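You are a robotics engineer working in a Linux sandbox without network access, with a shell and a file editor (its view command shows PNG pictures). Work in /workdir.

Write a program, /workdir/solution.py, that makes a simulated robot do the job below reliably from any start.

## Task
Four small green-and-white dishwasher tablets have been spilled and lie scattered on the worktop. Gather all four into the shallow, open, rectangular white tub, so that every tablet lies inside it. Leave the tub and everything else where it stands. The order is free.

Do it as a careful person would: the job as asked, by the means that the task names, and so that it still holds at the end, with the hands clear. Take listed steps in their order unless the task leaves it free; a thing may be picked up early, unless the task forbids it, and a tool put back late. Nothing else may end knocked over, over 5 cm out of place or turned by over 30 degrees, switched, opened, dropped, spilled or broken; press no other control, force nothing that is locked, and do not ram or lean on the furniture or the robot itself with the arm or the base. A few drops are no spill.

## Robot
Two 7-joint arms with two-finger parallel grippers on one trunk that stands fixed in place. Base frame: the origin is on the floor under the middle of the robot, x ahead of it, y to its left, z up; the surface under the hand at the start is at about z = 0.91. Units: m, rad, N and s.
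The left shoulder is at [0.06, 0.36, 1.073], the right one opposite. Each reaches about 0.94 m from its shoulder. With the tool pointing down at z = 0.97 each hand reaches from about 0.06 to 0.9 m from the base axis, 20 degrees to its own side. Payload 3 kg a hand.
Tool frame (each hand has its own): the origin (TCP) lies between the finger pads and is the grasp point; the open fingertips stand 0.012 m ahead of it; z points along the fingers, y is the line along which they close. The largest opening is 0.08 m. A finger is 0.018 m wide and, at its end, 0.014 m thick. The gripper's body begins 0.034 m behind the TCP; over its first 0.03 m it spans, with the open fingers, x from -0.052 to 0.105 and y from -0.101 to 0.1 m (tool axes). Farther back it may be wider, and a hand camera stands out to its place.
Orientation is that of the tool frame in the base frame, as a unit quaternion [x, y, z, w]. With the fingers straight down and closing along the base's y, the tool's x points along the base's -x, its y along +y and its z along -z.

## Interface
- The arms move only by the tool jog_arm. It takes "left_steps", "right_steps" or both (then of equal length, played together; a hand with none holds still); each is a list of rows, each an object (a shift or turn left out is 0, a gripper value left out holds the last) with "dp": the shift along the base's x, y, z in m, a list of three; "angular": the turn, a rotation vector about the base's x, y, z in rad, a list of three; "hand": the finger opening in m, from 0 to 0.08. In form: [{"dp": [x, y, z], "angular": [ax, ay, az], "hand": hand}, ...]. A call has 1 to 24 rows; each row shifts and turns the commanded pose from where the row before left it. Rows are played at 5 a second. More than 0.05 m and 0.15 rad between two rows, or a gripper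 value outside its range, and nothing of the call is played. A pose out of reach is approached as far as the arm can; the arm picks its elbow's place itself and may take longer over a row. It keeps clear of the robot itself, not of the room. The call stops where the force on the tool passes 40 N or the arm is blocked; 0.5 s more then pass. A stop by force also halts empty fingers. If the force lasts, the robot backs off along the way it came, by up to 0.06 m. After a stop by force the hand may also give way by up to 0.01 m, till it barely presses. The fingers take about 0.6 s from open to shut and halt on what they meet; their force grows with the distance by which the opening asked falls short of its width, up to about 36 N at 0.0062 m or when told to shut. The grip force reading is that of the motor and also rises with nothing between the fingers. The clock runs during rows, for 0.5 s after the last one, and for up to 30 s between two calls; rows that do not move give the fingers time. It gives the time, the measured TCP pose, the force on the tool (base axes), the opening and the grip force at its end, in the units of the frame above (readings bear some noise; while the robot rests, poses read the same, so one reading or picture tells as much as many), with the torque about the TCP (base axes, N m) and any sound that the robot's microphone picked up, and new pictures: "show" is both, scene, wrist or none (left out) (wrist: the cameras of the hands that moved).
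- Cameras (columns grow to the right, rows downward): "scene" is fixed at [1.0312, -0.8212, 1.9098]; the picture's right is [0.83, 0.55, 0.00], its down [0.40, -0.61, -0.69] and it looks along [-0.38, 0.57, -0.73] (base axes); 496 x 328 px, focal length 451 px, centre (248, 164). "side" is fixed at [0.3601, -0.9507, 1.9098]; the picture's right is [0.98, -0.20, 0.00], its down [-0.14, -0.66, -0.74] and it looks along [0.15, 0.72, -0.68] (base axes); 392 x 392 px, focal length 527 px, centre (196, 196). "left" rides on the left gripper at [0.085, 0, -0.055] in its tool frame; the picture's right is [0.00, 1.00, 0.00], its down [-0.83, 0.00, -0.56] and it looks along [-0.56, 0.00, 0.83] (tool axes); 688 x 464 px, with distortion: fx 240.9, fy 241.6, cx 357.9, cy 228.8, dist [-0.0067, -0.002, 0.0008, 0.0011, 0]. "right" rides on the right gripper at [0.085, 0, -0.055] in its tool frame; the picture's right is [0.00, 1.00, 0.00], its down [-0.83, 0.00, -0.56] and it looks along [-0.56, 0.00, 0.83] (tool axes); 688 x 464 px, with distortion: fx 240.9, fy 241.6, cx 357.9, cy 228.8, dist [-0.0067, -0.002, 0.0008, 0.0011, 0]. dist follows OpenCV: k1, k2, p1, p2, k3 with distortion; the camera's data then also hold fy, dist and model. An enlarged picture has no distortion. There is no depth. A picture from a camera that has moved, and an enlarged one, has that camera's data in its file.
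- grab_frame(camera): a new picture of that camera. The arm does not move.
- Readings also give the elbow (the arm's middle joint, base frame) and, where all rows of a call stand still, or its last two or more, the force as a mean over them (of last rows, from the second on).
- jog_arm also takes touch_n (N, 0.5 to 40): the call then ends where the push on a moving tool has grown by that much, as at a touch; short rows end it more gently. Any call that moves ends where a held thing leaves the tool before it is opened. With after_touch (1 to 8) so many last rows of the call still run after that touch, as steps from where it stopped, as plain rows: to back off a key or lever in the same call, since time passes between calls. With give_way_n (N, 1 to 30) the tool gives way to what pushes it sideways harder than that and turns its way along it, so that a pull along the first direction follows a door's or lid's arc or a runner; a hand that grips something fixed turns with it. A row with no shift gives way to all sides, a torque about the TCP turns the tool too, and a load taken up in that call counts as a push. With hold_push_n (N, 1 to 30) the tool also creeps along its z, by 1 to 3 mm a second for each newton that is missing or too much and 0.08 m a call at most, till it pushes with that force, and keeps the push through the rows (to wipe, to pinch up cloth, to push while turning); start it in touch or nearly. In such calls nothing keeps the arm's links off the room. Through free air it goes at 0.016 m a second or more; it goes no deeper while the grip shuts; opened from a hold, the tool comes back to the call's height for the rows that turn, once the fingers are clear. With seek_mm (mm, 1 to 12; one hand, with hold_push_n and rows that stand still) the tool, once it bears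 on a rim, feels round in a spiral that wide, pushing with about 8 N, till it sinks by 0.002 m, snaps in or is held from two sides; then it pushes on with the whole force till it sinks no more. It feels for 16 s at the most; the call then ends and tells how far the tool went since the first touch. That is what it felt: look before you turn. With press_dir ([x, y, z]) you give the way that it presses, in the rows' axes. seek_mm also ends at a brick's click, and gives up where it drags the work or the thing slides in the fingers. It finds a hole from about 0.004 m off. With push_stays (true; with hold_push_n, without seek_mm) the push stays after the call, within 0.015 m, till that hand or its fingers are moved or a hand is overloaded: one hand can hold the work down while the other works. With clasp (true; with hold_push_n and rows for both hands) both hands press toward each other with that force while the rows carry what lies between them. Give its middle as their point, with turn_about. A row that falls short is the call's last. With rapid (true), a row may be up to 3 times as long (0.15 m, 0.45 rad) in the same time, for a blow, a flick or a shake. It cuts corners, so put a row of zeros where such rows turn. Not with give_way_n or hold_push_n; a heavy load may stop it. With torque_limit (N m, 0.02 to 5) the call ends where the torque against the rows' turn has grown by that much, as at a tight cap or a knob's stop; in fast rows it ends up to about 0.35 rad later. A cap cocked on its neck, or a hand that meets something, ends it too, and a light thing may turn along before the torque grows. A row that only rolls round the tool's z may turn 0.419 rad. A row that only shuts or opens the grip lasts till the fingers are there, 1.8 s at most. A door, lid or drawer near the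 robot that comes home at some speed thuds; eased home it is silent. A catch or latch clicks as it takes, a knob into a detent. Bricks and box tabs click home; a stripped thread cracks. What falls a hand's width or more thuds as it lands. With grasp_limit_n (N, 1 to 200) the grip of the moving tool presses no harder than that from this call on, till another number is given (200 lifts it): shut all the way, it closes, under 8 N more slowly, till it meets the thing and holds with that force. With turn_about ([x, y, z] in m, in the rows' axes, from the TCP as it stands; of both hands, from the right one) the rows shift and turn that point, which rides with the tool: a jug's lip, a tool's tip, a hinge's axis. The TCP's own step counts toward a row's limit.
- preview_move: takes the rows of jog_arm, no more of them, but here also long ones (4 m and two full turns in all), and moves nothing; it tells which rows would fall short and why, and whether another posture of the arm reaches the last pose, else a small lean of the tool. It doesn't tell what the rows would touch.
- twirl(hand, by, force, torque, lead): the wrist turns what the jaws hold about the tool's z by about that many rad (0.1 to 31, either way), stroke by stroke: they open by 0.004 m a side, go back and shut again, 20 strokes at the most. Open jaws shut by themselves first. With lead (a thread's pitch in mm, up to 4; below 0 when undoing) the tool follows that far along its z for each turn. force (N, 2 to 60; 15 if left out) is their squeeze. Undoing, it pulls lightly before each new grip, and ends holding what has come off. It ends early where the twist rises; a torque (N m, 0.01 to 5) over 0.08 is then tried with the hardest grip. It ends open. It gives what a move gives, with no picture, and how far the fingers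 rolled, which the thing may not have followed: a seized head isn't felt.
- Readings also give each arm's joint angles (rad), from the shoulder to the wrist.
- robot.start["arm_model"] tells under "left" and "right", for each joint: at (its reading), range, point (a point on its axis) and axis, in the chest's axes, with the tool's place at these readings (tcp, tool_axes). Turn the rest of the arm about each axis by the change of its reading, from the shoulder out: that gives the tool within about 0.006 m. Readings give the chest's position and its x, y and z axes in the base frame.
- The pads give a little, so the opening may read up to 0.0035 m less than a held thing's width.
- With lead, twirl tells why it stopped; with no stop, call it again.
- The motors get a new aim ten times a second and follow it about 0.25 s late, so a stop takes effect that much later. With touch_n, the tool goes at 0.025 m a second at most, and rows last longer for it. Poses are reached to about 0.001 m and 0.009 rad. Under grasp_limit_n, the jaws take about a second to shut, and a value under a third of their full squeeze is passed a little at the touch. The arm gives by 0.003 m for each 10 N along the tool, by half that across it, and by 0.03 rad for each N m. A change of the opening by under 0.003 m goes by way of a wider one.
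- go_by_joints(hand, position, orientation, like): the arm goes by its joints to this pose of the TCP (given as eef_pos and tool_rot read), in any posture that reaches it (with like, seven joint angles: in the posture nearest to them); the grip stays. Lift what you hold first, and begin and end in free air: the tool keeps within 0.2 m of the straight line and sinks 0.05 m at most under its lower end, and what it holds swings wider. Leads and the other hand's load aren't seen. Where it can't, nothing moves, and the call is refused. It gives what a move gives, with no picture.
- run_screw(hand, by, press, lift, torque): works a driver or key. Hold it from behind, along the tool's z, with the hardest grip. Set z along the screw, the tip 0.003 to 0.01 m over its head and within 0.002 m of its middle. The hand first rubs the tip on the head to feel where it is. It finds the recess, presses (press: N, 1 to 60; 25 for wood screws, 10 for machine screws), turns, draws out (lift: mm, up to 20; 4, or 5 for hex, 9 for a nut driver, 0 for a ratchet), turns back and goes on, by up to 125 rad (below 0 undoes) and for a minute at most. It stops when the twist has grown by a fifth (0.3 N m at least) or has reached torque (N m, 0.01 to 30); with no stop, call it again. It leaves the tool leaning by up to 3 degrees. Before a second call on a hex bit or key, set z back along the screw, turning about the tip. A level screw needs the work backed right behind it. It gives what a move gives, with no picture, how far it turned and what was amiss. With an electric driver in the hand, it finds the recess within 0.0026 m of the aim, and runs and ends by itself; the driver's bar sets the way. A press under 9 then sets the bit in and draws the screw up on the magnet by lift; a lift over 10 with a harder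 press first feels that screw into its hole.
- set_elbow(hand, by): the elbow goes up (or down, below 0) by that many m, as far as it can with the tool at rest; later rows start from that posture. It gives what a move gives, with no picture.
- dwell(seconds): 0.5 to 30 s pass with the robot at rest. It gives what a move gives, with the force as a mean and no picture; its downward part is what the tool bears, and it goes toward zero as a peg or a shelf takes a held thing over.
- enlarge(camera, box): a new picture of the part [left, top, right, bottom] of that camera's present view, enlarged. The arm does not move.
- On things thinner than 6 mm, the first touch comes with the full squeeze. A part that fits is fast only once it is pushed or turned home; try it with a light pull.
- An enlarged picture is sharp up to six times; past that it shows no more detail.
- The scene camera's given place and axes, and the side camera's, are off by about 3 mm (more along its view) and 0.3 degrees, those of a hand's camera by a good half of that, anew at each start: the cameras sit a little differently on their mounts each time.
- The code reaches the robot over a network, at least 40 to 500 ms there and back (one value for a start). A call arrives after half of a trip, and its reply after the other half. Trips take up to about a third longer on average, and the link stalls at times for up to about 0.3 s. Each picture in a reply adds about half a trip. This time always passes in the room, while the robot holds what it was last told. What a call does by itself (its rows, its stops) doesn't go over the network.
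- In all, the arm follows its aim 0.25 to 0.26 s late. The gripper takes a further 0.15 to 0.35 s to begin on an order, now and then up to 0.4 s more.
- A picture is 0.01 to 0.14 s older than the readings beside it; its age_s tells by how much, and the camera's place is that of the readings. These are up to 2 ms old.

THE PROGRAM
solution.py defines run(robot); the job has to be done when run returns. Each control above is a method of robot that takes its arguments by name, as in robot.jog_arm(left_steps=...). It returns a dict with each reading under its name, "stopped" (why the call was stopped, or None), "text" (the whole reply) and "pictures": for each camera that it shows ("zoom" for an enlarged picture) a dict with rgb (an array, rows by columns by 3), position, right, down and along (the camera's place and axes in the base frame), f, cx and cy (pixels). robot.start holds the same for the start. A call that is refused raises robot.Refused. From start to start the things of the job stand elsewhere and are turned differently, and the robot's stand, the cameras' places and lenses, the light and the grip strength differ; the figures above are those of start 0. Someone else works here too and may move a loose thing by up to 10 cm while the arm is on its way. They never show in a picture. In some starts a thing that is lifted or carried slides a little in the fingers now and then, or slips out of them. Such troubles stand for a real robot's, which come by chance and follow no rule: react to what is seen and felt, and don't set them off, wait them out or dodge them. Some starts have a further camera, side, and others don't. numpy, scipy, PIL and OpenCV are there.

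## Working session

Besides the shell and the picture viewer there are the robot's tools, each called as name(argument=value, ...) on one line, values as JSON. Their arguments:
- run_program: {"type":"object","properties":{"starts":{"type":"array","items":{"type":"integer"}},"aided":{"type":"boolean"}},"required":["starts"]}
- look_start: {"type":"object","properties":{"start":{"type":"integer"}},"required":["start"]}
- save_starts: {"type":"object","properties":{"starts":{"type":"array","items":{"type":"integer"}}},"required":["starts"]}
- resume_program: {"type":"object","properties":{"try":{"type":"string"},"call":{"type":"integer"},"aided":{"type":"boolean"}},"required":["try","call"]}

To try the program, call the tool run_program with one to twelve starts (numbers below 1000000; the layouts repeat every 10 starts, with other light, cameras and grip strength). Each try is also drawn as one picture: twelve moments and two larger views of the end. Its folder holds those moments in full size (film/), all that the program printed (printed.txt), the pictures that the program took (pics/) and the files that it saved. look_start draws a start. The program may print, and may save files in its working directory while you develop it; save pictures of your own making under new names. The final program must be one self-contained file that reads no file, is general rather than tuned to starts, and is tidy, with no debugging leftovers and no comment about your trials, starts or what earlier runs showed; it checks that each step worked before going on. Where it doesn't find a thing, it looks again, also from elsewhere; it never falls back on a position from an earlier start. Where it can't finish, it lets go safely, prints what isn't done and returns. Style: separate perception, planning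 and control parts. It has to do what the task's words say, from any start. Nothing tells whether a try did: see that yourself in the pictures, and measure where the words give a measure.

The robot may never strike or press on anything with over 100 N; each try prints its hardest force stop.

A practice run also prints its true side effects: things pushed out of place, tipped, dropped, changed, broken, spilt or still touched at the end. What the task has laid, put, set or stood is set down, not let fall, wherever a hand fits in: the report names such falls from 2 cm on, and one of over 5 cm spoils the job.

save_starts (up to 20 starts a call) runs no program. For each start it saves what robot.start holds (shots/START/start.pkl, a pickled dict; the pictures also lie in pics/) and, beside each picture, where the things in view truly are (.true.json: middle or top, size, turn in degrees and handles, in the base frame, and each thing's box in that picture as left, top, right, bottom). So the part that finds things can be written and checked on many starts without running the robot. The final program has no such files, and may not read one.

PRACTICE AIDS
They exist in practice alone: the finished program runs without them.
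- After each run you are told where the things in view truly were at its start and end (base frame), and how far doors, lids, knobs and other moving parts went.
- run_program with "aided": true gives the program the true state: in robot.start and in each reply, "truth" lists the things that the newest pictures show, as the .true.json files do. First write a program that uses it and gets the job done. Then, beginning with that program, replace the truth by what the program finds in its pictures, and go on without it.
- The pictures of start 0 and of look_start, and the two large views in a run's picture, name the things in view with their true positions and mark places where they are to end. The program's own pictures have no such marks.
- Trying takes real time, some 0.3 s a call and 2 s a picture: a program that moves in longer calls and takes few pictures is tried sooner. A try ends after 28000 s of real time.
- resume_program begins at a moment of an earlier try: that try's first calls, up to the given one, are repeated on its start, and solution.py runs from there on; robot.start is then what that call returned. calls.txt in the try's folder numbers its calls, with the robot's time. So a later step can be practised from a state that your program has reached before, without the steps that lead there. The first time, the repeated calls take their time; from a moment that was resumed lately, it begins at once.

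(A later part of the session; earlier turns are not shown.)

View /tmp/m0.png

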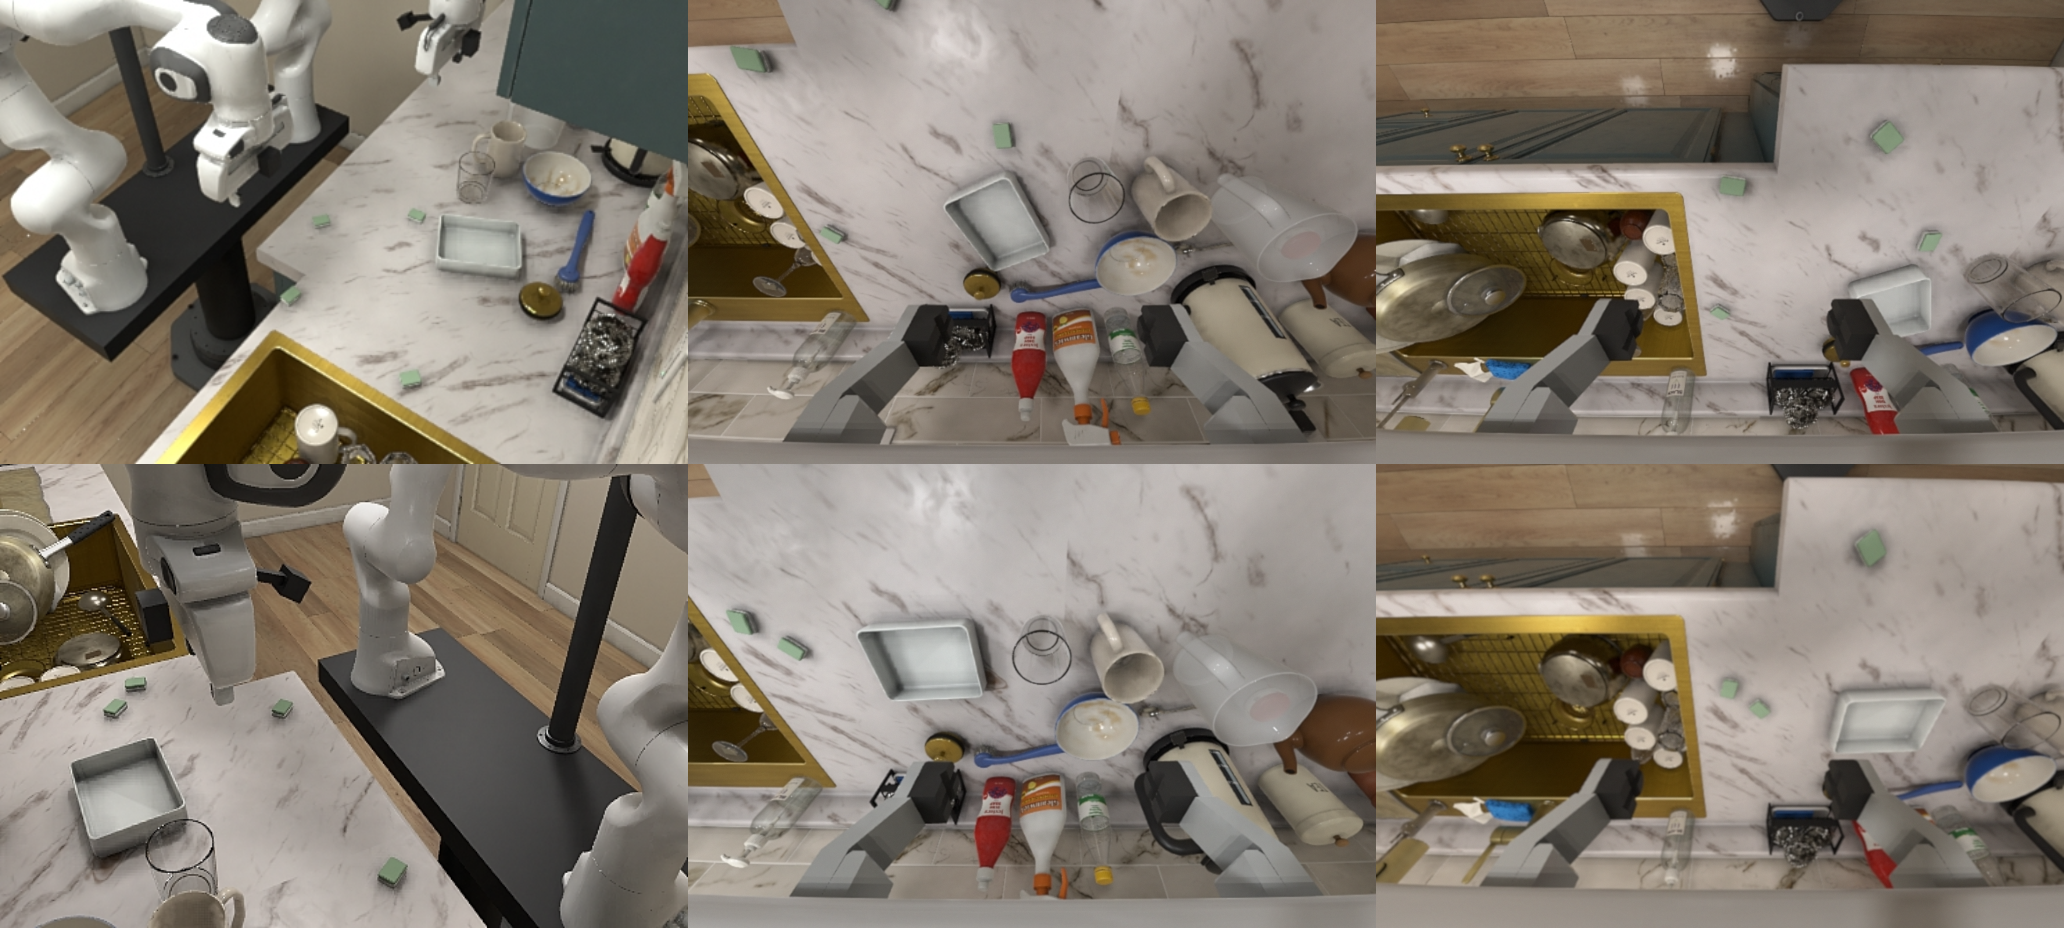

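View /tmp/m3.png

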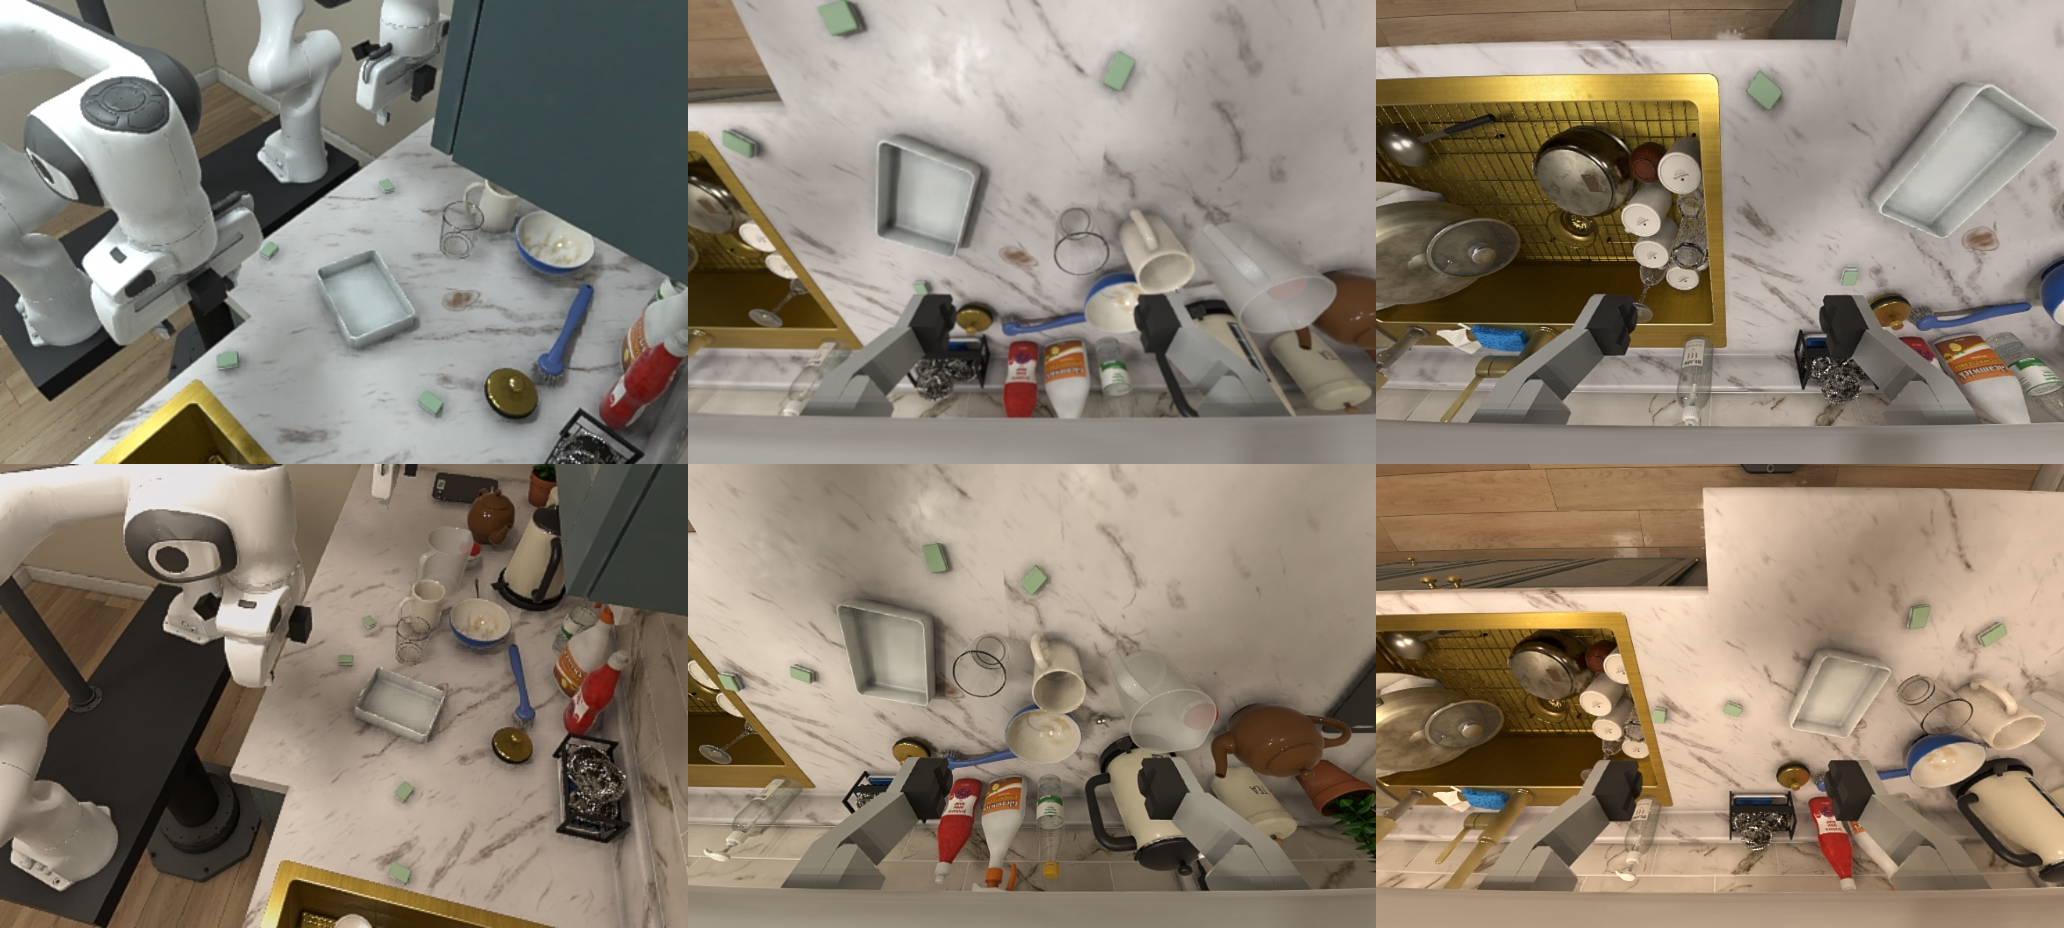

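View /tmp/m4.png

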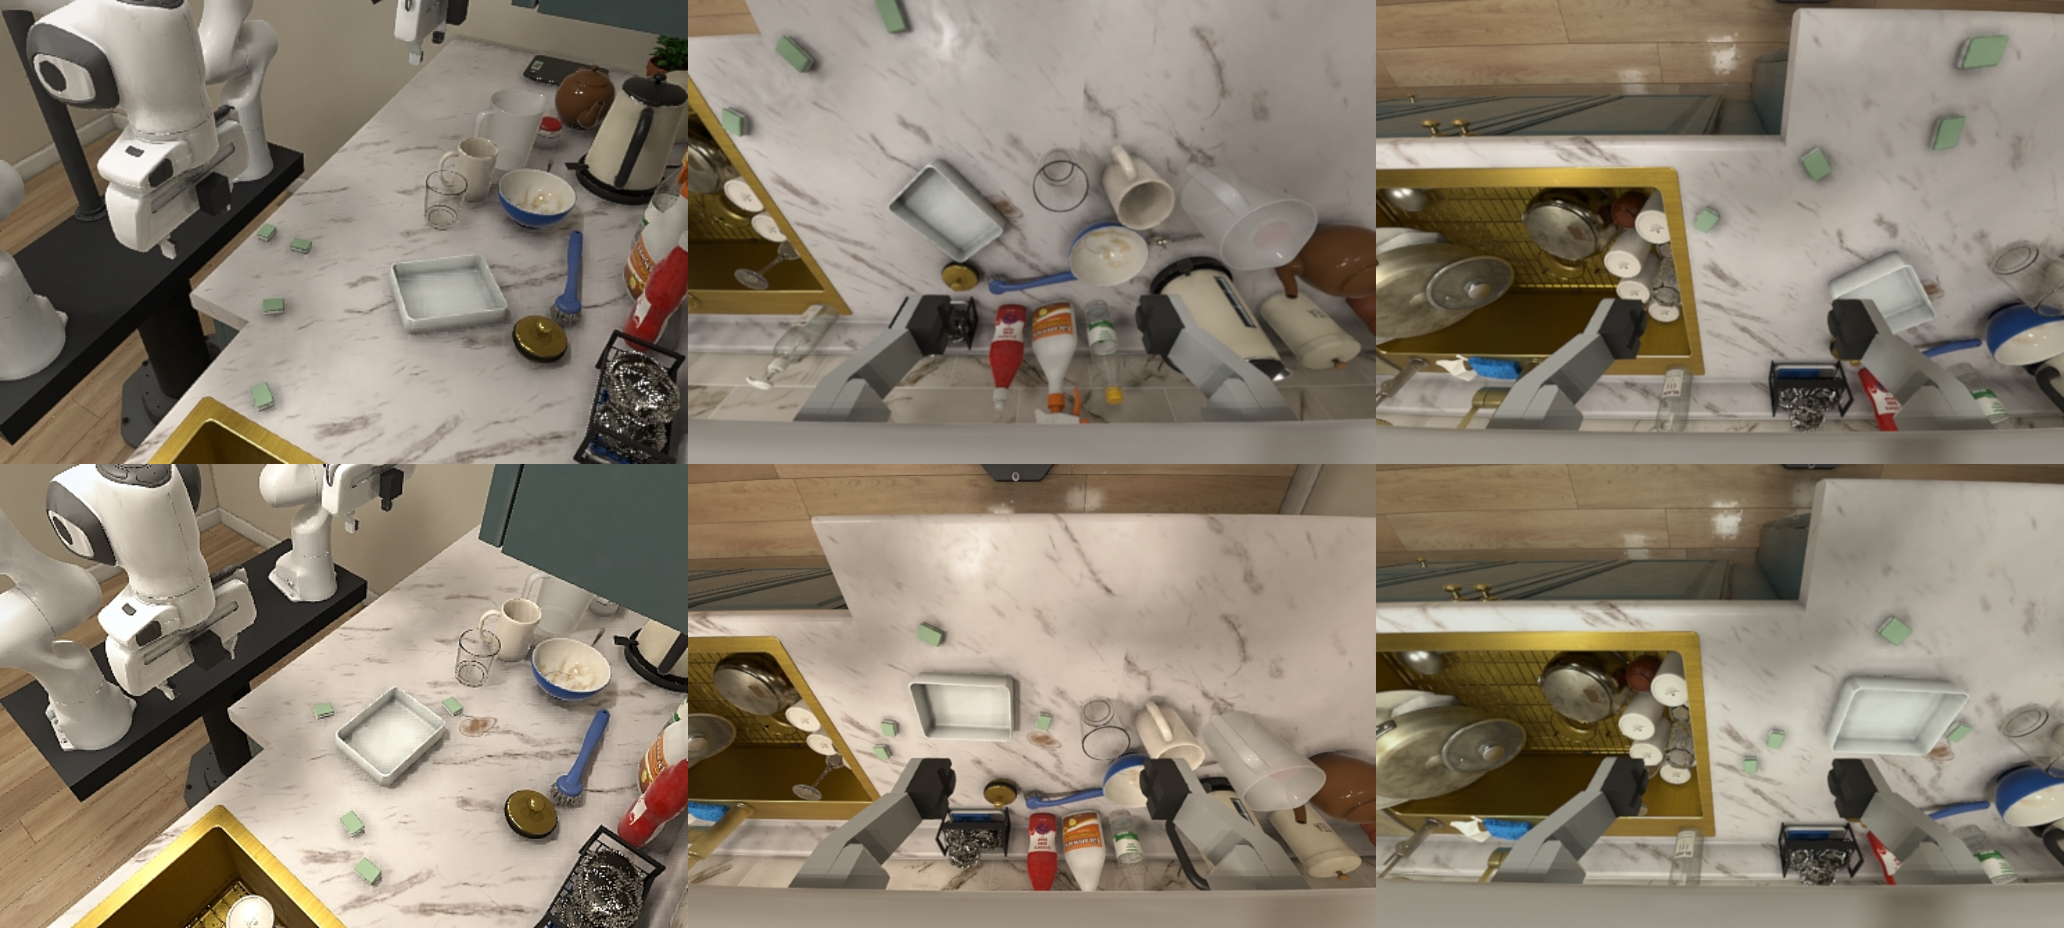

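```bash
cd /workdir; mkdir -p dev; cat > dev/common.py <<'E'
import numpy as np, pickle, time
from scipy.spatial.transform import Rotation as Rot
DOWN=Rot.from_quat([0,1,0,0])
def ori(yaw,pitch=0): return Rot.from_euler('z',yaw)*DOWN*Rot.from_euler('y',pitch)
class R:
    def __init__(s,robot): s.r=robot; s.last=robot.start
    def pose(s,h): return np.array(s.last[h+'_eef_pos']),Rot.from_quat(s.last[h+'_tool_rot'])
    def rows(s,h,p,R,hand=None,step=0.045):
        p0,R0=s.pose(h); d=np.array(p)-p0; w=(R*R0.inv()).as_rotvec()
        n=int(max(1,np.ceil(np.linalg.norm(d)/step),np.ceil(np.linalg.norm(w)/0.14)))
        rows=[{'dp':(d/n).tolist(),'angular':(w/n).tolist()} for _ in range(n)]
        if hand is not None: rows[0]['hand']=hand
        return rows
    def go(s,h,p,R,hand=None,step=0.045,**k):
        rows=s.rows(h,p,R,hand,step)
        while rows:
            s.last=s.r.jog_arm(**{h+'_steps':rows[:24]},**k); rows=rows[24:]
            if s.last['stopped']: print('STOP',s.last['stopped']); break
        return s.last
E
cat dev/common.py > solution.py; cat >> solution.py <<'E'
def proj(c,P):
    d=np.array(P)-c['position']; z=d@c['along']; return c['cx']+c['f']*(d@c['right'])/z, c['cy']+c['f']*(d@c['down'])/z
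def run(robot):
    r=R(robot); out=[]
    print(robot.start.get('truth'))
    rep=robot.preview_move(right_steps=[{'dp':[0.3,0.3,-0.2]},{'dp':[0.1,0.1,0]}]); print({k:v for k,v in rep.items()})
    rep=robot.preview_move(right_steps=[{'dp':[0.1,0.0,-0.1]}]); print({k:v for k,v in rep.items()})
    rep=robot.preview_move(right_steps=[{'angular':[0,0,0.5]}]*8); print(rep['text'])
    rep=robot.preview_move(right_steps=[{'angular':[0,0,-0.5]}]*8); print(rep['text'])
    # left camera looks level toward -y
    rep=r.go('right',[0.45,-0.17,1.17],ori(0)); print({k:v for k,v in rep.items() if k!='pictures'})
    r.go('left',[0.45,0.12,1.24],ori(-np.pi/2,np.radians(-56)))
    print(r.last['text'])
    for yaw in [0,45,90,135,90,0,-45,-90,-135]:
        r.go('right',[0.45,-0.17,1.17],ori(np.radians(yaw)),hand=0.05)
        robot.dwell(seconds=0.5)
        g=robot.grab_frame(camera='left')
        z=robot.enlarge(camera='left',box=[258,100,458,300])
        out.append((yaw,r.last['right_eef_pos'],r.last['right_tool_rot'],g['pictures']['left'],z['pictures']['zoom']))
    print({k:v for k,v in g.items() if k!='pictures'})
    print({k:v for k,v in z['pictures']['zoom'].items() if k!='rgb'})
    pickle.dump(out,open('grip.pkl','wb'))
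    r.go('left',[0.45,0.35,1.24],ori(0))
    r.go('right',[0.45,-0.055,1.1],ori(np.radians(50)),hand=0.05)
    r.go('right',[0.449,-0.055,0.98],ori(np.radians(50)),show='wrist')
    r.go('right',[0.449,-0.055,0.925],ori(np.radians(50)),show='wrist',touch_n=4); print(r.last['text'])
    r.last=robot.jog_arm(right_steps=[{'hand':0.0}],show='wrist'); print(r.last['text'])
    r.go('right',[0.449,-0.055,0.98],ori(np.radians(50)),show='wrist'); print(r.last['text'])
    r.go('right',[0.449,-0.055,0.92],ori(np.radians(50)),show='wrist',touch_n=3); print(r.last['text'])
    r.last=robot.jog_arm(right_steps=[{'hand':0.045}],show='wrist'); print(r.last['text'])
    r.go('right',[0.449,-0.055,1.1],ori(np.radians(50)),show='wrist')
E
```

```text
(no output)
```

run_program(starts=[0], aided=true)

```text
start 0: the program ran to its end; ended at 54 s after 51 calls; force stops 0; side effects: none; picture: runs/002_start0/film.png
truly, at the start (base frame, m): dishwasher tablet middle [0.804, -0.283, 0.917], turned -134.0 degrees; tablet tub middle [0.773, 0.059, 0.93], turned 114.0 degrees; dishwasher tablet middle [0.516, -0.255, 0.917], turned -99.0 degrees; dishwasher tablet middle [0.617, 0.076, 0.917], turned -176.0 degrees; dishwasher tablet middle [0.449, -0.055, 0.917], turned 50.0 degrees; tumbler middle [0.685, 0.215, 0.956], turned -90.0 degrees; mug middle [0.688, 0.325, 0.965], turned -150.0 degrees; cereal bowl middle [0.84, 0.31, 0.944], turned -90.0 degrees
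truly, at the end (base frame, m): dishwasher tablet middle [0.804, -0.283, 0.917], turned -134.0 degrees; tablet tub middle [0.773, 0.059, 0.93], turned 114.0 degrees; dishwasher tablet middle [0.516, -0.255, 0.917], turned -99.0 degrees; dishwasher tablet middle [0.617, 0.076, 0.917], turned -176.0 degrees; dishwasher tablet middle [0.449, -0.055, 0.917], turned 50.0 degrees; mug middle [0.688, 0.325, 0.965], turned -150.0 degrees; tumbler middle [0.685, 0.215, 0.956], turned -90.0 degrees; measuring jug middle [0.725, 0.485, 0.982], turned -130.0 degrees
.122, -0.525, 0.11, 2.154, 0.056, 1.51, -0.031]
left_elbow: [-0.0272, 0.3413, 1.3857]
right_eef_pos: [0.4493, -0.1612, 1.1629]
right_tool_rot: [0.97, 0.243, -0.002, -0.001]
right_ft_force: [0.3, -0.7, 0.2]
right_torque: [0.02, 0.01, 0.03]
right_opening: 0.0
right_finger_force: 25.3
right_joint angles: [-1.571, -1.719, 0.764, 2.082, 1.257, 2.346, 2.073]
right_elbow: [0.117, -0.0391, 1.0844]
right hand out of reach, approached as far as the arm can: row 1 (row 1: joint 2, 7 at its end (1 is at the shoulder); short by 0.011 m and 0.14 rad)
right joints allow a turn about the tool's z of: [0.0, -6.283]
chest position: [-0.0, -0.0, 1.0731]
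chest axes: [[1.0, 0.0, 0.0], [0.0, 1.0, 0.0], [0.0, 0.0, 1.0]]
clock: 51.5
left_eef_pos: [0.4509, 0.3505, 1.2399]
left_tool_rot: [0.0, 1.0, -0.001, 0.001]
left_ft_force: [0.0, 0.2, 0.4]
left_torque: [0.03, -0.03, 0.0]
left_opening: 0.0799
left_finger_force: 0.1
left_joint angles: [-0.122, -0.525, 0.11, 2.154, 0.056, 1.51, -0.031]
left_elbow: [-0.0272, 0.3413, 1.3857]
right_eef_pos: [0.4489, -0.162, 1.1631]
right_tool_rot: [0.971, 0.24, -0.005, -0.001]
right_ft_force: [-1.3, 0.5, -0.4]
right_torque: [-0.02, -0.02, 0.0]
right_opening: 0.0
right_finger_force: 25.9
right_joint angles: [-1.573, -1.717, 0.764, 2.079, 1.251, 2.347, 2.075]
right_elbow: [0.1167, -0.0433, 1.0869]
right hand out of reach, approached as far as the arm can: row 1 (row 1: joint 2, 7 at its end (1 is at the shoulder); short by 0.013 m and 0.14 rad)
right joints allow a turn about the tool's z of: [0.0, -6.283]
chest position: [-0.0001, -0.0, 1.0731]
chest axes: [[1.0, 0.0, 0.0001], [0.0, 1.0, 0.0], [-0.0001, 0.0, 1.0]]
clock: 53.1
left_eef_pos: [0.451, 0.3505, 1.2398]
left_tool_rot: [0.0, 1.0, -0.001, 0.001]
left_ft_force: [0.1, 0.6, 0.2]
left_mean force: [0.09, -0.17, -0.06]
left_torque: [0.0, 0.0, 0.03]
left_opening: 0.0799
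left_finger_force: 0.1
left_joint angles: [-0.122, -0.525, 0.11, 2.154, 0.056, 1.51, -0.031]
left_elbow: [-0.0272, 0.3413, 1.3857]
right_eef_pos: [0.4492, -0.1625, 1.1629]
right_tool_rot: [0.971, 0.24, -0.005, -0.001]
right_ft_force: [-0.5, -0.2, 0.4]
right_mean force: [0.05, 0.06, 0.1]
right_torque: [0.01, -0.02, 0.01]
right_opening: 0.0454
right_finger_force: 0.0
right_joint angles: [-1.574, -1.717, 0.764, 2.08, 1.251, 2.346, 2.075]
right_elbow: [0.1167, -0.0433, 1.0869]
right joints allow a turn about the tool's z of: [0.0, -6.283]
chest position: [-0.0, -0.0, 1.0731]
chest axes: [[1.0, 0.0, 0.0], [0.0, 1.0, 0.0], [0.0, 0.0, 1.0]]
```

```bash
cd /workdir; ls runs/002_start0 runs/002_start0/pics; cut -c1-1500 runs/002_start0/printed.txt | sed -n 2,14p; cut -c1-160 runs/002_start0/calls.txt | head -8; grep -n "STOP" runs/002_start0/printed.txt
```

```text
runs/002_start0:
calls.txt
film
film.png
grip.pkl
pics
printed.txt
solution.py

runs/002_start0/pics:
000_left.json
000_left.png
000_right.json
000_right.png
000_scene.json
000_scene.png
000_side.json
000_side.png
010_left.json
010_left.png
011_zoom.json
011_zoom.png
015_left.json
015_left.png
016_zoom.json
016_zoom.png
020_left.json
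020_left.png
021_zoom.json
021_zoom.png
024_left.json
024_left.png
025_zoom.json
025_zoom.png
029_left.json
029_left.png
030_zoom.json
030_zoom.png
034_left.json
034_left.png
035_zoom.json
035_zoom.png
038_left.json
038_left.png
039_zoom.json
039_zoom.png
043_left.json
043_left.png
044_zoom.json
044_zoom.png
048_left.json
048_left.png
049_zoom.json
049_zoom.png
053_right.json
053_right.png
054_right.json
054_right.png
055_right.json
055_right.png
056_right.json
056_right.png
057_right.json
057_right.png
059_right.json
059_right.png
060_right.json
060_right.png
{'stopped': None, 'text': 'right hand would fall short: row 1, 2 (row 1: the arm is stretched; short by 0.013 m and 0.0 rad; no clear posture reaches the last pose from here)', 'right hand would fall short': 'row 1, 2 (row 1: the arm is stretched; short by 0.013 m and 0.0 rad; no clear posture reaches the last pose from here)', 'truth': [{'name': 'dishwasher tablet', 'centre': [0.804, -0.283, 0.917], 'size': [0.036, 0.026, 0.015], 'yaw': -134.0, 'tilt': 0, 'foot_top_z': [0.91, 0.925]}, {'name': 'tablet tub', 'centre': [0.773, 0.059, 0.93], 'size': [0.13, 0.17, 0.04], 'yaw': 114.0, 'tilt': 0, 'foot_top_z': [0.91, 0.95]}, {'name': 'dishwasher tablet', 'centre': [0.516, -0.255, 0.917], 'size': [0.036, 0.026, 0.015], 'yaw': -99.0, 'tilt': 0, 'foot_top_z': [0.91, 0.925]}, {'name': 'dishwasher tablet', 'centre': [0.617, 0.076, 0.917], 'size': [0.036, 0.026, 0.015], 'yaw': -176.0, 'tilt': 0, 'foot_top_z': [0.91, 0.925]}, {'name': 'dishwasher tablet', 'centre': [0.449, -0.055, 0.917], 'size': [0.036, 0.026, 0.015], 'yaw': 50.0, 'tilt': 0, 'foot_top_z': [0.91, 0.925]}, {'name': 'tumbler', 'centre': [0.685, 0.215, 0.956], 'size': [0.08, 0.078, 0.092], 'yaw': -90.0, 'tilt': 0, 'foot_top_z': [0.91, 1.002]}, {'name': 'mug', 'centre':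 [0.688, 0.325, 0.965], 'size': [0.119, 0.08, 0.11], 'yaw': -150.0, 'tilt': 0, 'foot_top_z': [0.91, 1.02], 'handles': [[0.643, 0.299, 0.97]]}, {'name': 'cereal bowl', 'centre': [0.84, 0.31, 0.944], 'size': [0.15, 0.148, 0.068], 'yaw': -90.0, 'tilt': 0, 'foot_t
{'stopped': None, 'text': 'every row is in reach', 'every row is in reach': '', 'truth': [{'name': 'dishwasher tablet', 'centre': [0.804, -0.283, 0.917], 'size': [0.036, 0.026, 0.015], 'yaw': -134.0, 'tilt': 0, 'foot_top_z': [0.91, 0.925]}, {'name': 'tablet tub', 'centre': [0.773, 0.059, 0.93], 'size': [0.13, 0.17, 0.04], 'yaw': 114.0, 'tilt': 0, 'foot_top_z': [0.91, 0.95]}, {'name': 'dishwasher tablet', 'centre': [0.516, -0.255, 0.917], 'size': [0.036, 0.026, 0.015], 'yaw': -99.0, 'tilt': 0, 'foot_top_z': [0.91, 0.925]}, {'name': 'dishwasher tablet', 'centre': [0.617, 0.076, 0.917], 'size': [0.036, 0.026, 0.015], 'yaw': -176.0, 'tilt': 0, 'foot_top_z': [0.91, 0.925]}, {'name': 'dishwasher tablet', 'centre': [0.449, -0.055, 0.917], 'size': [0.036, 0.026, 0.015], 'yaw': 50.0, 'tilt': 0, 'foot_top_z': [0.91, 0.925]}, {'name': 'tumbler', 'centre': [0.685, 0.215, 0.956], 'size': [0.08, 0.078, 0.092], 'yaw': -90.0, 'tilt': 0, 'foot_top_z': [0.91, 1.002]}, {'name': 'mug', 'centre': [0.688, 0.325, 0.965], 'size': [0.119, 0.08, 0.11], 'yaw': -150.0, 'tilt': 0, 'foot_top_z': [0.91, 1.02], 'handles': [[0.643, 0.299, 0.97]]}, {'name': 'cereal bowl', 'centre': [0.84, 0.31, 0.944], 'size': [0.15, 0.148, 0.068], 'yaw': -90.0, 'tilt': 0, 'foot_top_z': [0.91, 0.978]}], 'pictures': {}}
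every row is in reach
right hand would fall short: row 6, 7, 8 (row 6: joint 2, 7 at its end (1 is at the shoulder); short by 0.001 m and 0.07 rad; another posture of the arm reaches the last pose)
{'stopped': None, 'text': "clock: 1.9\nleft_eef_pos: [0.6139, 0.1421, 1.2557]\nleft_tool_rot: [0.0, 1.0, 0.0, 0.0]\nleft_ft_force: [-0.1, 0.5, 0.2]\nleft_torque: [0.02, 0.01, -0.02]\nleft_opening: 0.0799\nleft_finger_force: 0.0\nleft_joint angles: [0.271, 0.136, 0.115, 1.422, -0.016, 1.585, 0.384]\nleft_elbow: [0.1776, 0.3169, 1.3763]\nright_eef_pos: [0.4505, -0.17, 1.1688]\nright_tool_rot: [0.0, 1.0, -0.002, 0.0]\nright_ft_force: [0.3, -0.9, -0.4]\nright_torque: [0.02, 0.01, -0.01]\nright_opening: 0.08\nright_finger_force: 0.1\nright_joint angles: [0.169, -0.408, 0.243, 2.227, 0.094, 1.314, 0.368]\nright_elbow: [0.0066, -0.3521, 1.3934]\nright joints allow a turn about the tool's z of: [2.618, -4.189]\nchest position: [-0.0001, -0.0002, 1.0731]\nchest axes: [[1.0, 0.0, 0.0001], [0.0, 1.0, 0.0002], [-0.0001, -0.0002, 1.0]]", 'clock': 1.9, 'left_eef_pos': [0.6139, 0.1421, 1.2557], 'left_tool_rot': [0.0, 1.0, 0.0, 0.0], 'left_ft_force': [-0.1, 0.5, 0.2], 'left_torque': [0.02, 0.01, -0.02], 'left_opening': 0.0799, 'left_finger_force': 0.0, 'left_joint angles': [0.271, 0.136, 0.115, 1.422, -0.016, 1.585, 0.384], 'left_elbow': [0.1776, 0.3169, 1.3763], 'right_eef_pos': [0.4505, -0.17, 1.1688], 'right_tool_rot': [0.0, 1.0, -0.002, 0.0], 'right_ft_force': [0.3, -0.9, -0.4], 'right_torque': [0.02, 0.01, -0.01], 'right_opening': 0.08, 'right_finger_force': 0.1, 'right_joint angles': [0.169, -0.408, 0.243, 2.227, 0.094, 1.314, 0.368], 'right_elbow': [0.0066, -0.3521, 1.3934], "right jo
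clock: 5.2
left_eef_pos: [0.4497, 0.1195, 1.2404]
left_tool_rot: [0.625, 0.623, -0.331, 0.335]
left_ft_force: [-0.2, -0.4, -0.1]
left_torque: [-0.01, -0.01, 0.03]
left_opening: 0.0799
left_finger_force: 0.0
left_joint angles: [0.585, -0.534, -0.267, 2.374, 0.904, 1.089, -1.606]
1 0.2 s preview_move
2 0.4 s preview_move
3 0.6 s preview_move
4 0.8 s preview_move
5 1.9 s jog_arm
6 5.2 s jog_arm
7 6.5 s jog_arm
8 7.7 s dwell
```

View /workdir/runs/002_start0/film.png

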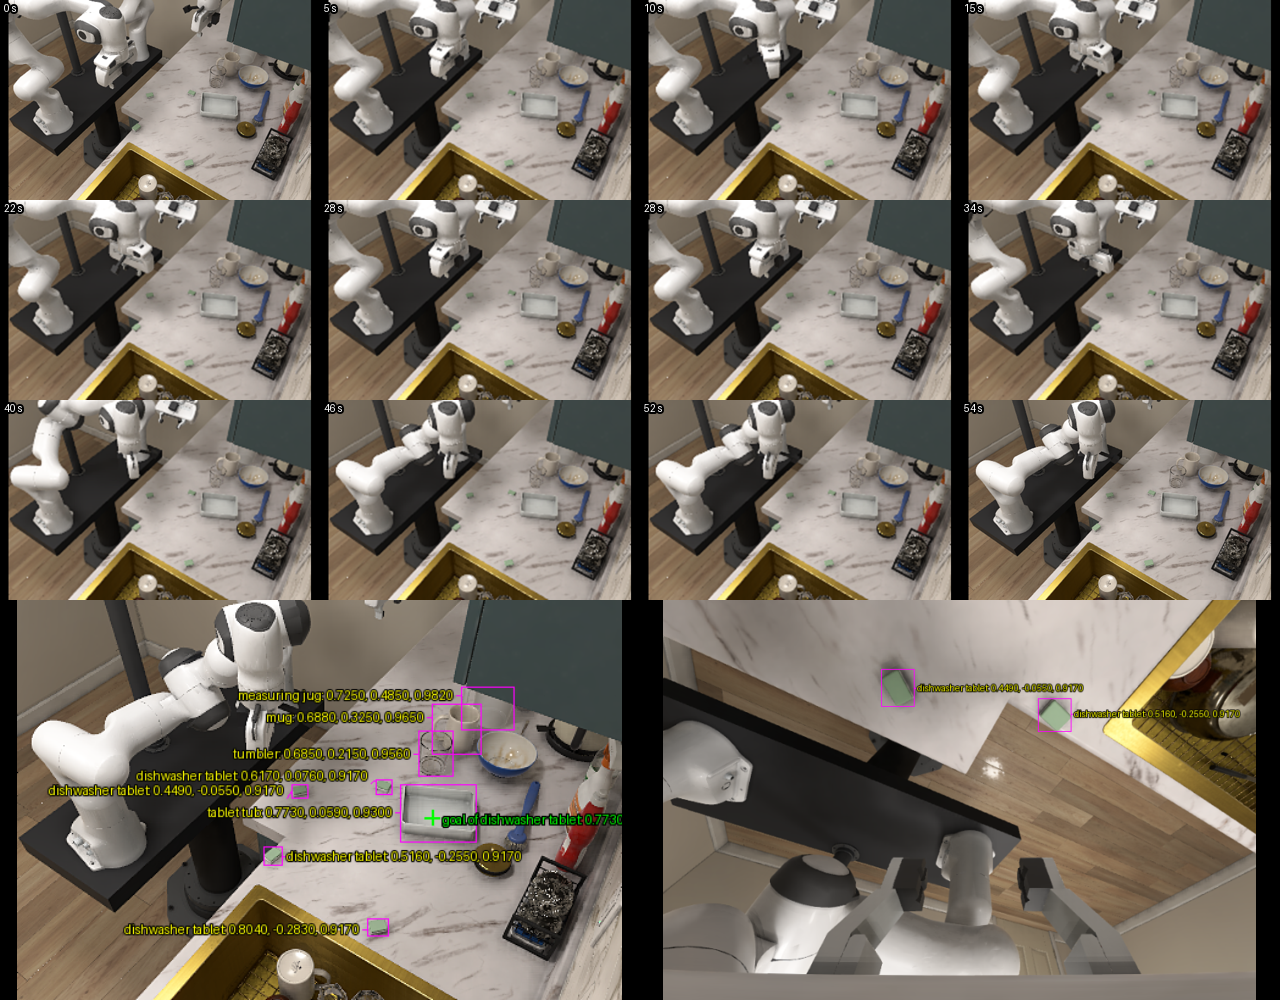

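```bash
cd /workdir; cat > /tmp/g.py <<'E'
import pickle,numpy as np,cv2
from scipy.spatial.transform import Rotation as Rot
out=pickle.load(open('runs/002_start0/grip.pkl','rb'))
def proj(c,P):
    d=np.array(P)-c['position']; z=d@c['along']; return np.stack([c['cx']+c['f']*(d@c['right'])/z, c['cy']+c.get('fy',c['f'])*(d@c['down'])/z],-1)
ims=[]
for k in [0,1,2,6,7,8]:
    yaw,p,q,g,z=out[k]
    im=g['rgb'].copy()
    u=proj(g,p).astype(int); print(yaw,u)
    cv2.circle(im,tuple(int(a) for a in u),1,(255,0,0),-1)
    im=im[60:400,200:520][::-1,::-1]
    ims.append(cv2.resize(im,None,fx=1.6,fy=1.6,interpolation=cv2.INTER_CUBIC))
cv2.imwrite('/tmp/g.png',np.vstack([np.hstack(ims[:3]),np.hstack(ims[3:])])[:,:,::-1])
print({k:v for k,v in z.items() if k!='rgb'},z['rgb'].shape)
E
python3 /tmp/g.py
```

```text
0 [357 208]
45 [357 208]
90 [357 208]
-45 [357 208]
-90 [358 208]
-135 [357 208]
{'position': array([0.4499, 0.2122, 1.2006]), 'right': array([1.    , 0.0022, 0.0013]), 'down': array([-0.0013,  0.005 ,  1.    ]), 'along': array([ 0.0021, -1.    ,  0.005 ]), 'f': 551.8, 'cx': 344.1, 'cy': 295.7, 'age_s': 0.024} (459, 688, 3)
```

View /tmp/g.png

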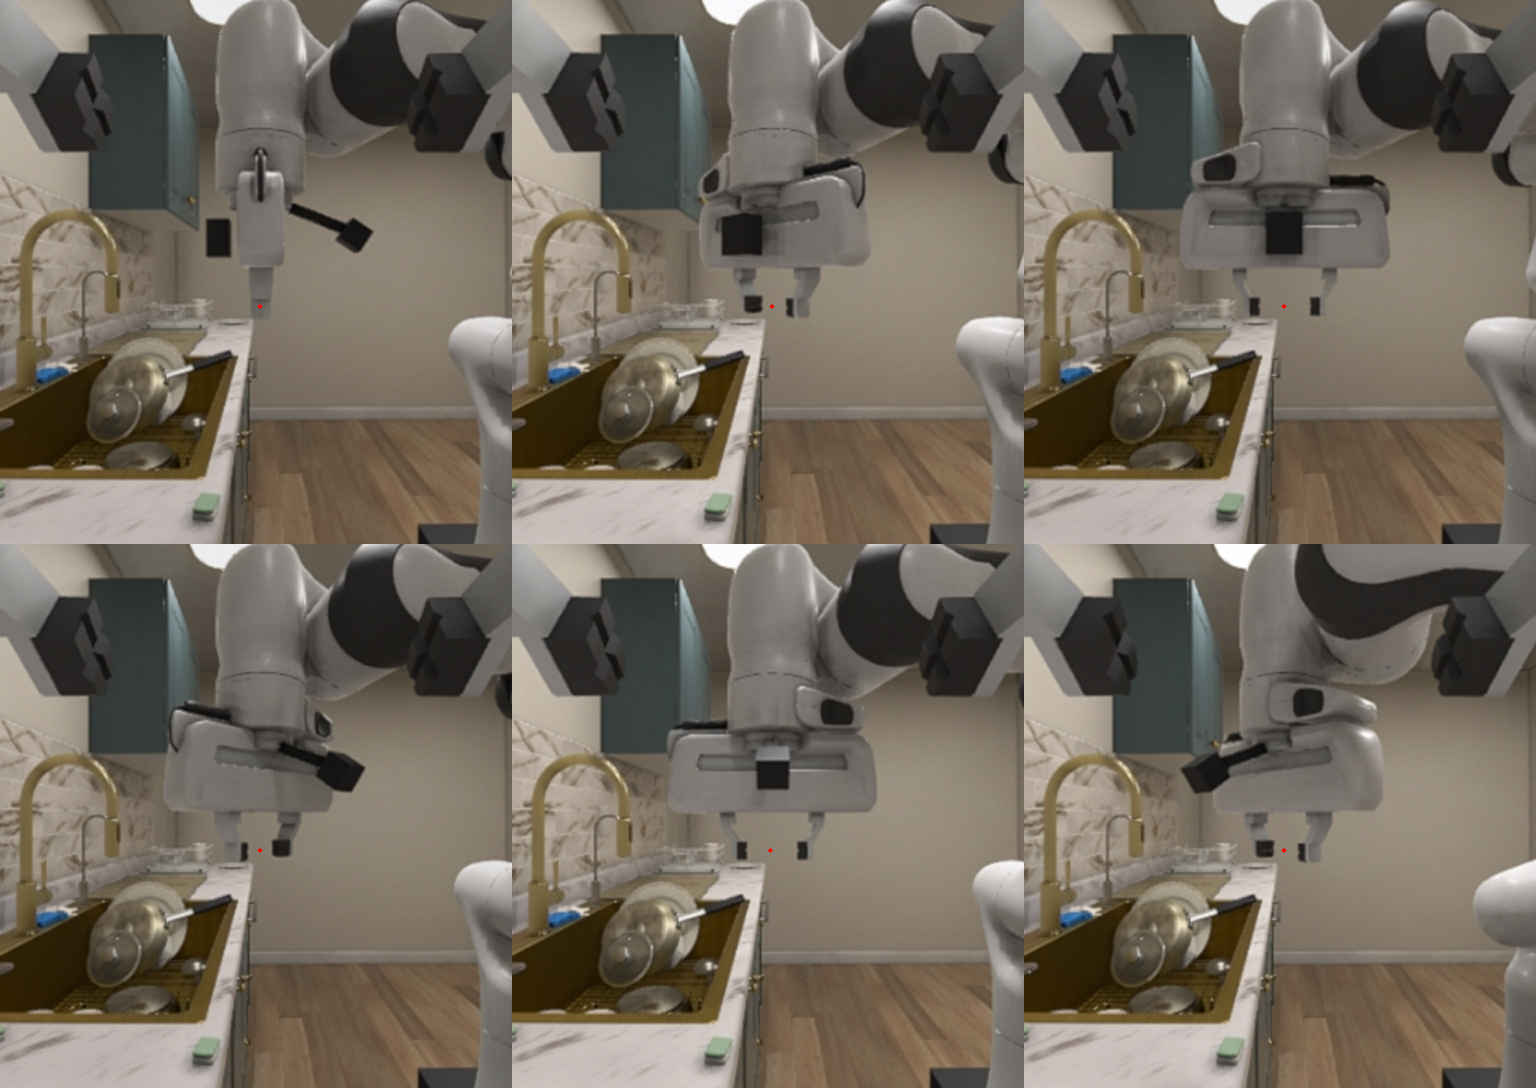

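```bash
cd /workdir; cat > /tmp/t.py <<'E'
import pickle,numpy as np
A=[];b=[]
for i,(u,v) in [(0,(497,96)),(7,(570,596-464)),(9,(482,540-464))]:
    c=pickle.load(open(f'shots/{i}/start.pkl','rb'))['pictures']['scene']
    u*=496/688; v*=328/464
    d=c['along']+c['right']*(u-c['cx'])/c['f']+c['down']*(v-c['cy'])/c['f']; d/=np.linalg.norm(d)
    M=np.eye(3)-np.outer(d,d); A.append(M); b.append(M@c['position'])
print(np.linalg.lstsq(np.vstack(A),np.hstack(b),rcond=None)[:2])
for i in range(0,20,3):
    c=pickle.load(open(f'shots/{i}/start.pkl','rb'))['pictures']['left']; print(c['f'],c['fy'],c['cx'],c['cy'],c['dist'])
E
python3 /tmp/t.py
cat dev/common.py > solution.py; cat >> solution.py <<'E'
def both(r,pl,pr):
    a=r.rows('left',pl,ori(0)); b=r.rows('right',pr,ori(0)); n=max(len(a),len(b))
    def st(rows):
        k=len(rows)/n
        return [{'dp':[k*x for x in rows[0]['dp']],'angular':[k*x for x in rows[0]['angular']]}]*n+[{}]
    r.last=r.r.jog_arm(left_steps=st(a),right_steps=st(b),show='wrist')
    if r.last['stopped']: print(r.last['stopped'])
    return r.last
def run(robot):
    r=R(robot); out=[]
    for x,y in [(0.42,0),(0.42,0.12),(0.55,0.12),(0.55,0),(0.55,-0.12),(0.42,-0.12)]:
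        out.append(both(r,[x,y+0.2,1.19],[x,y-0.2,1.19]))
    pickle.dump((robot.start,out),open('survey.pkl','wb'))
E
```

```text
(array([ 0.83246618, -0.19658853,  1.46835902]), array([5.21475882e-05]))
240.9 241.6 357.9 228.8 [-0.0067 -0.002   0.0008  0.0011  0.    ]
240.9 241.6 357.9 228.8 [-0.0067 -0.002   0.0008  0.0011  0.    ]
240.9 241.6 357.9 228.8 [-0.0067 -0.002   0.0008  0.0011  0.    ]
240.9 241.6 357.9 228.8 [-0.0067 -0.002   0.0008  0.0011  0.    ]
240.9 241.6 357.9 228.8 [-0.0067 -0.002   0.0008  0.0011  0.    ]
240.9 241.6 357.9 228.8 [-0.0067 -0.002   0.0008  0.0011  0.    ]
240.9 241.6 357.9 228.8 [-0.0067 -0.002   0.0008  0.0011  0.    ]
```

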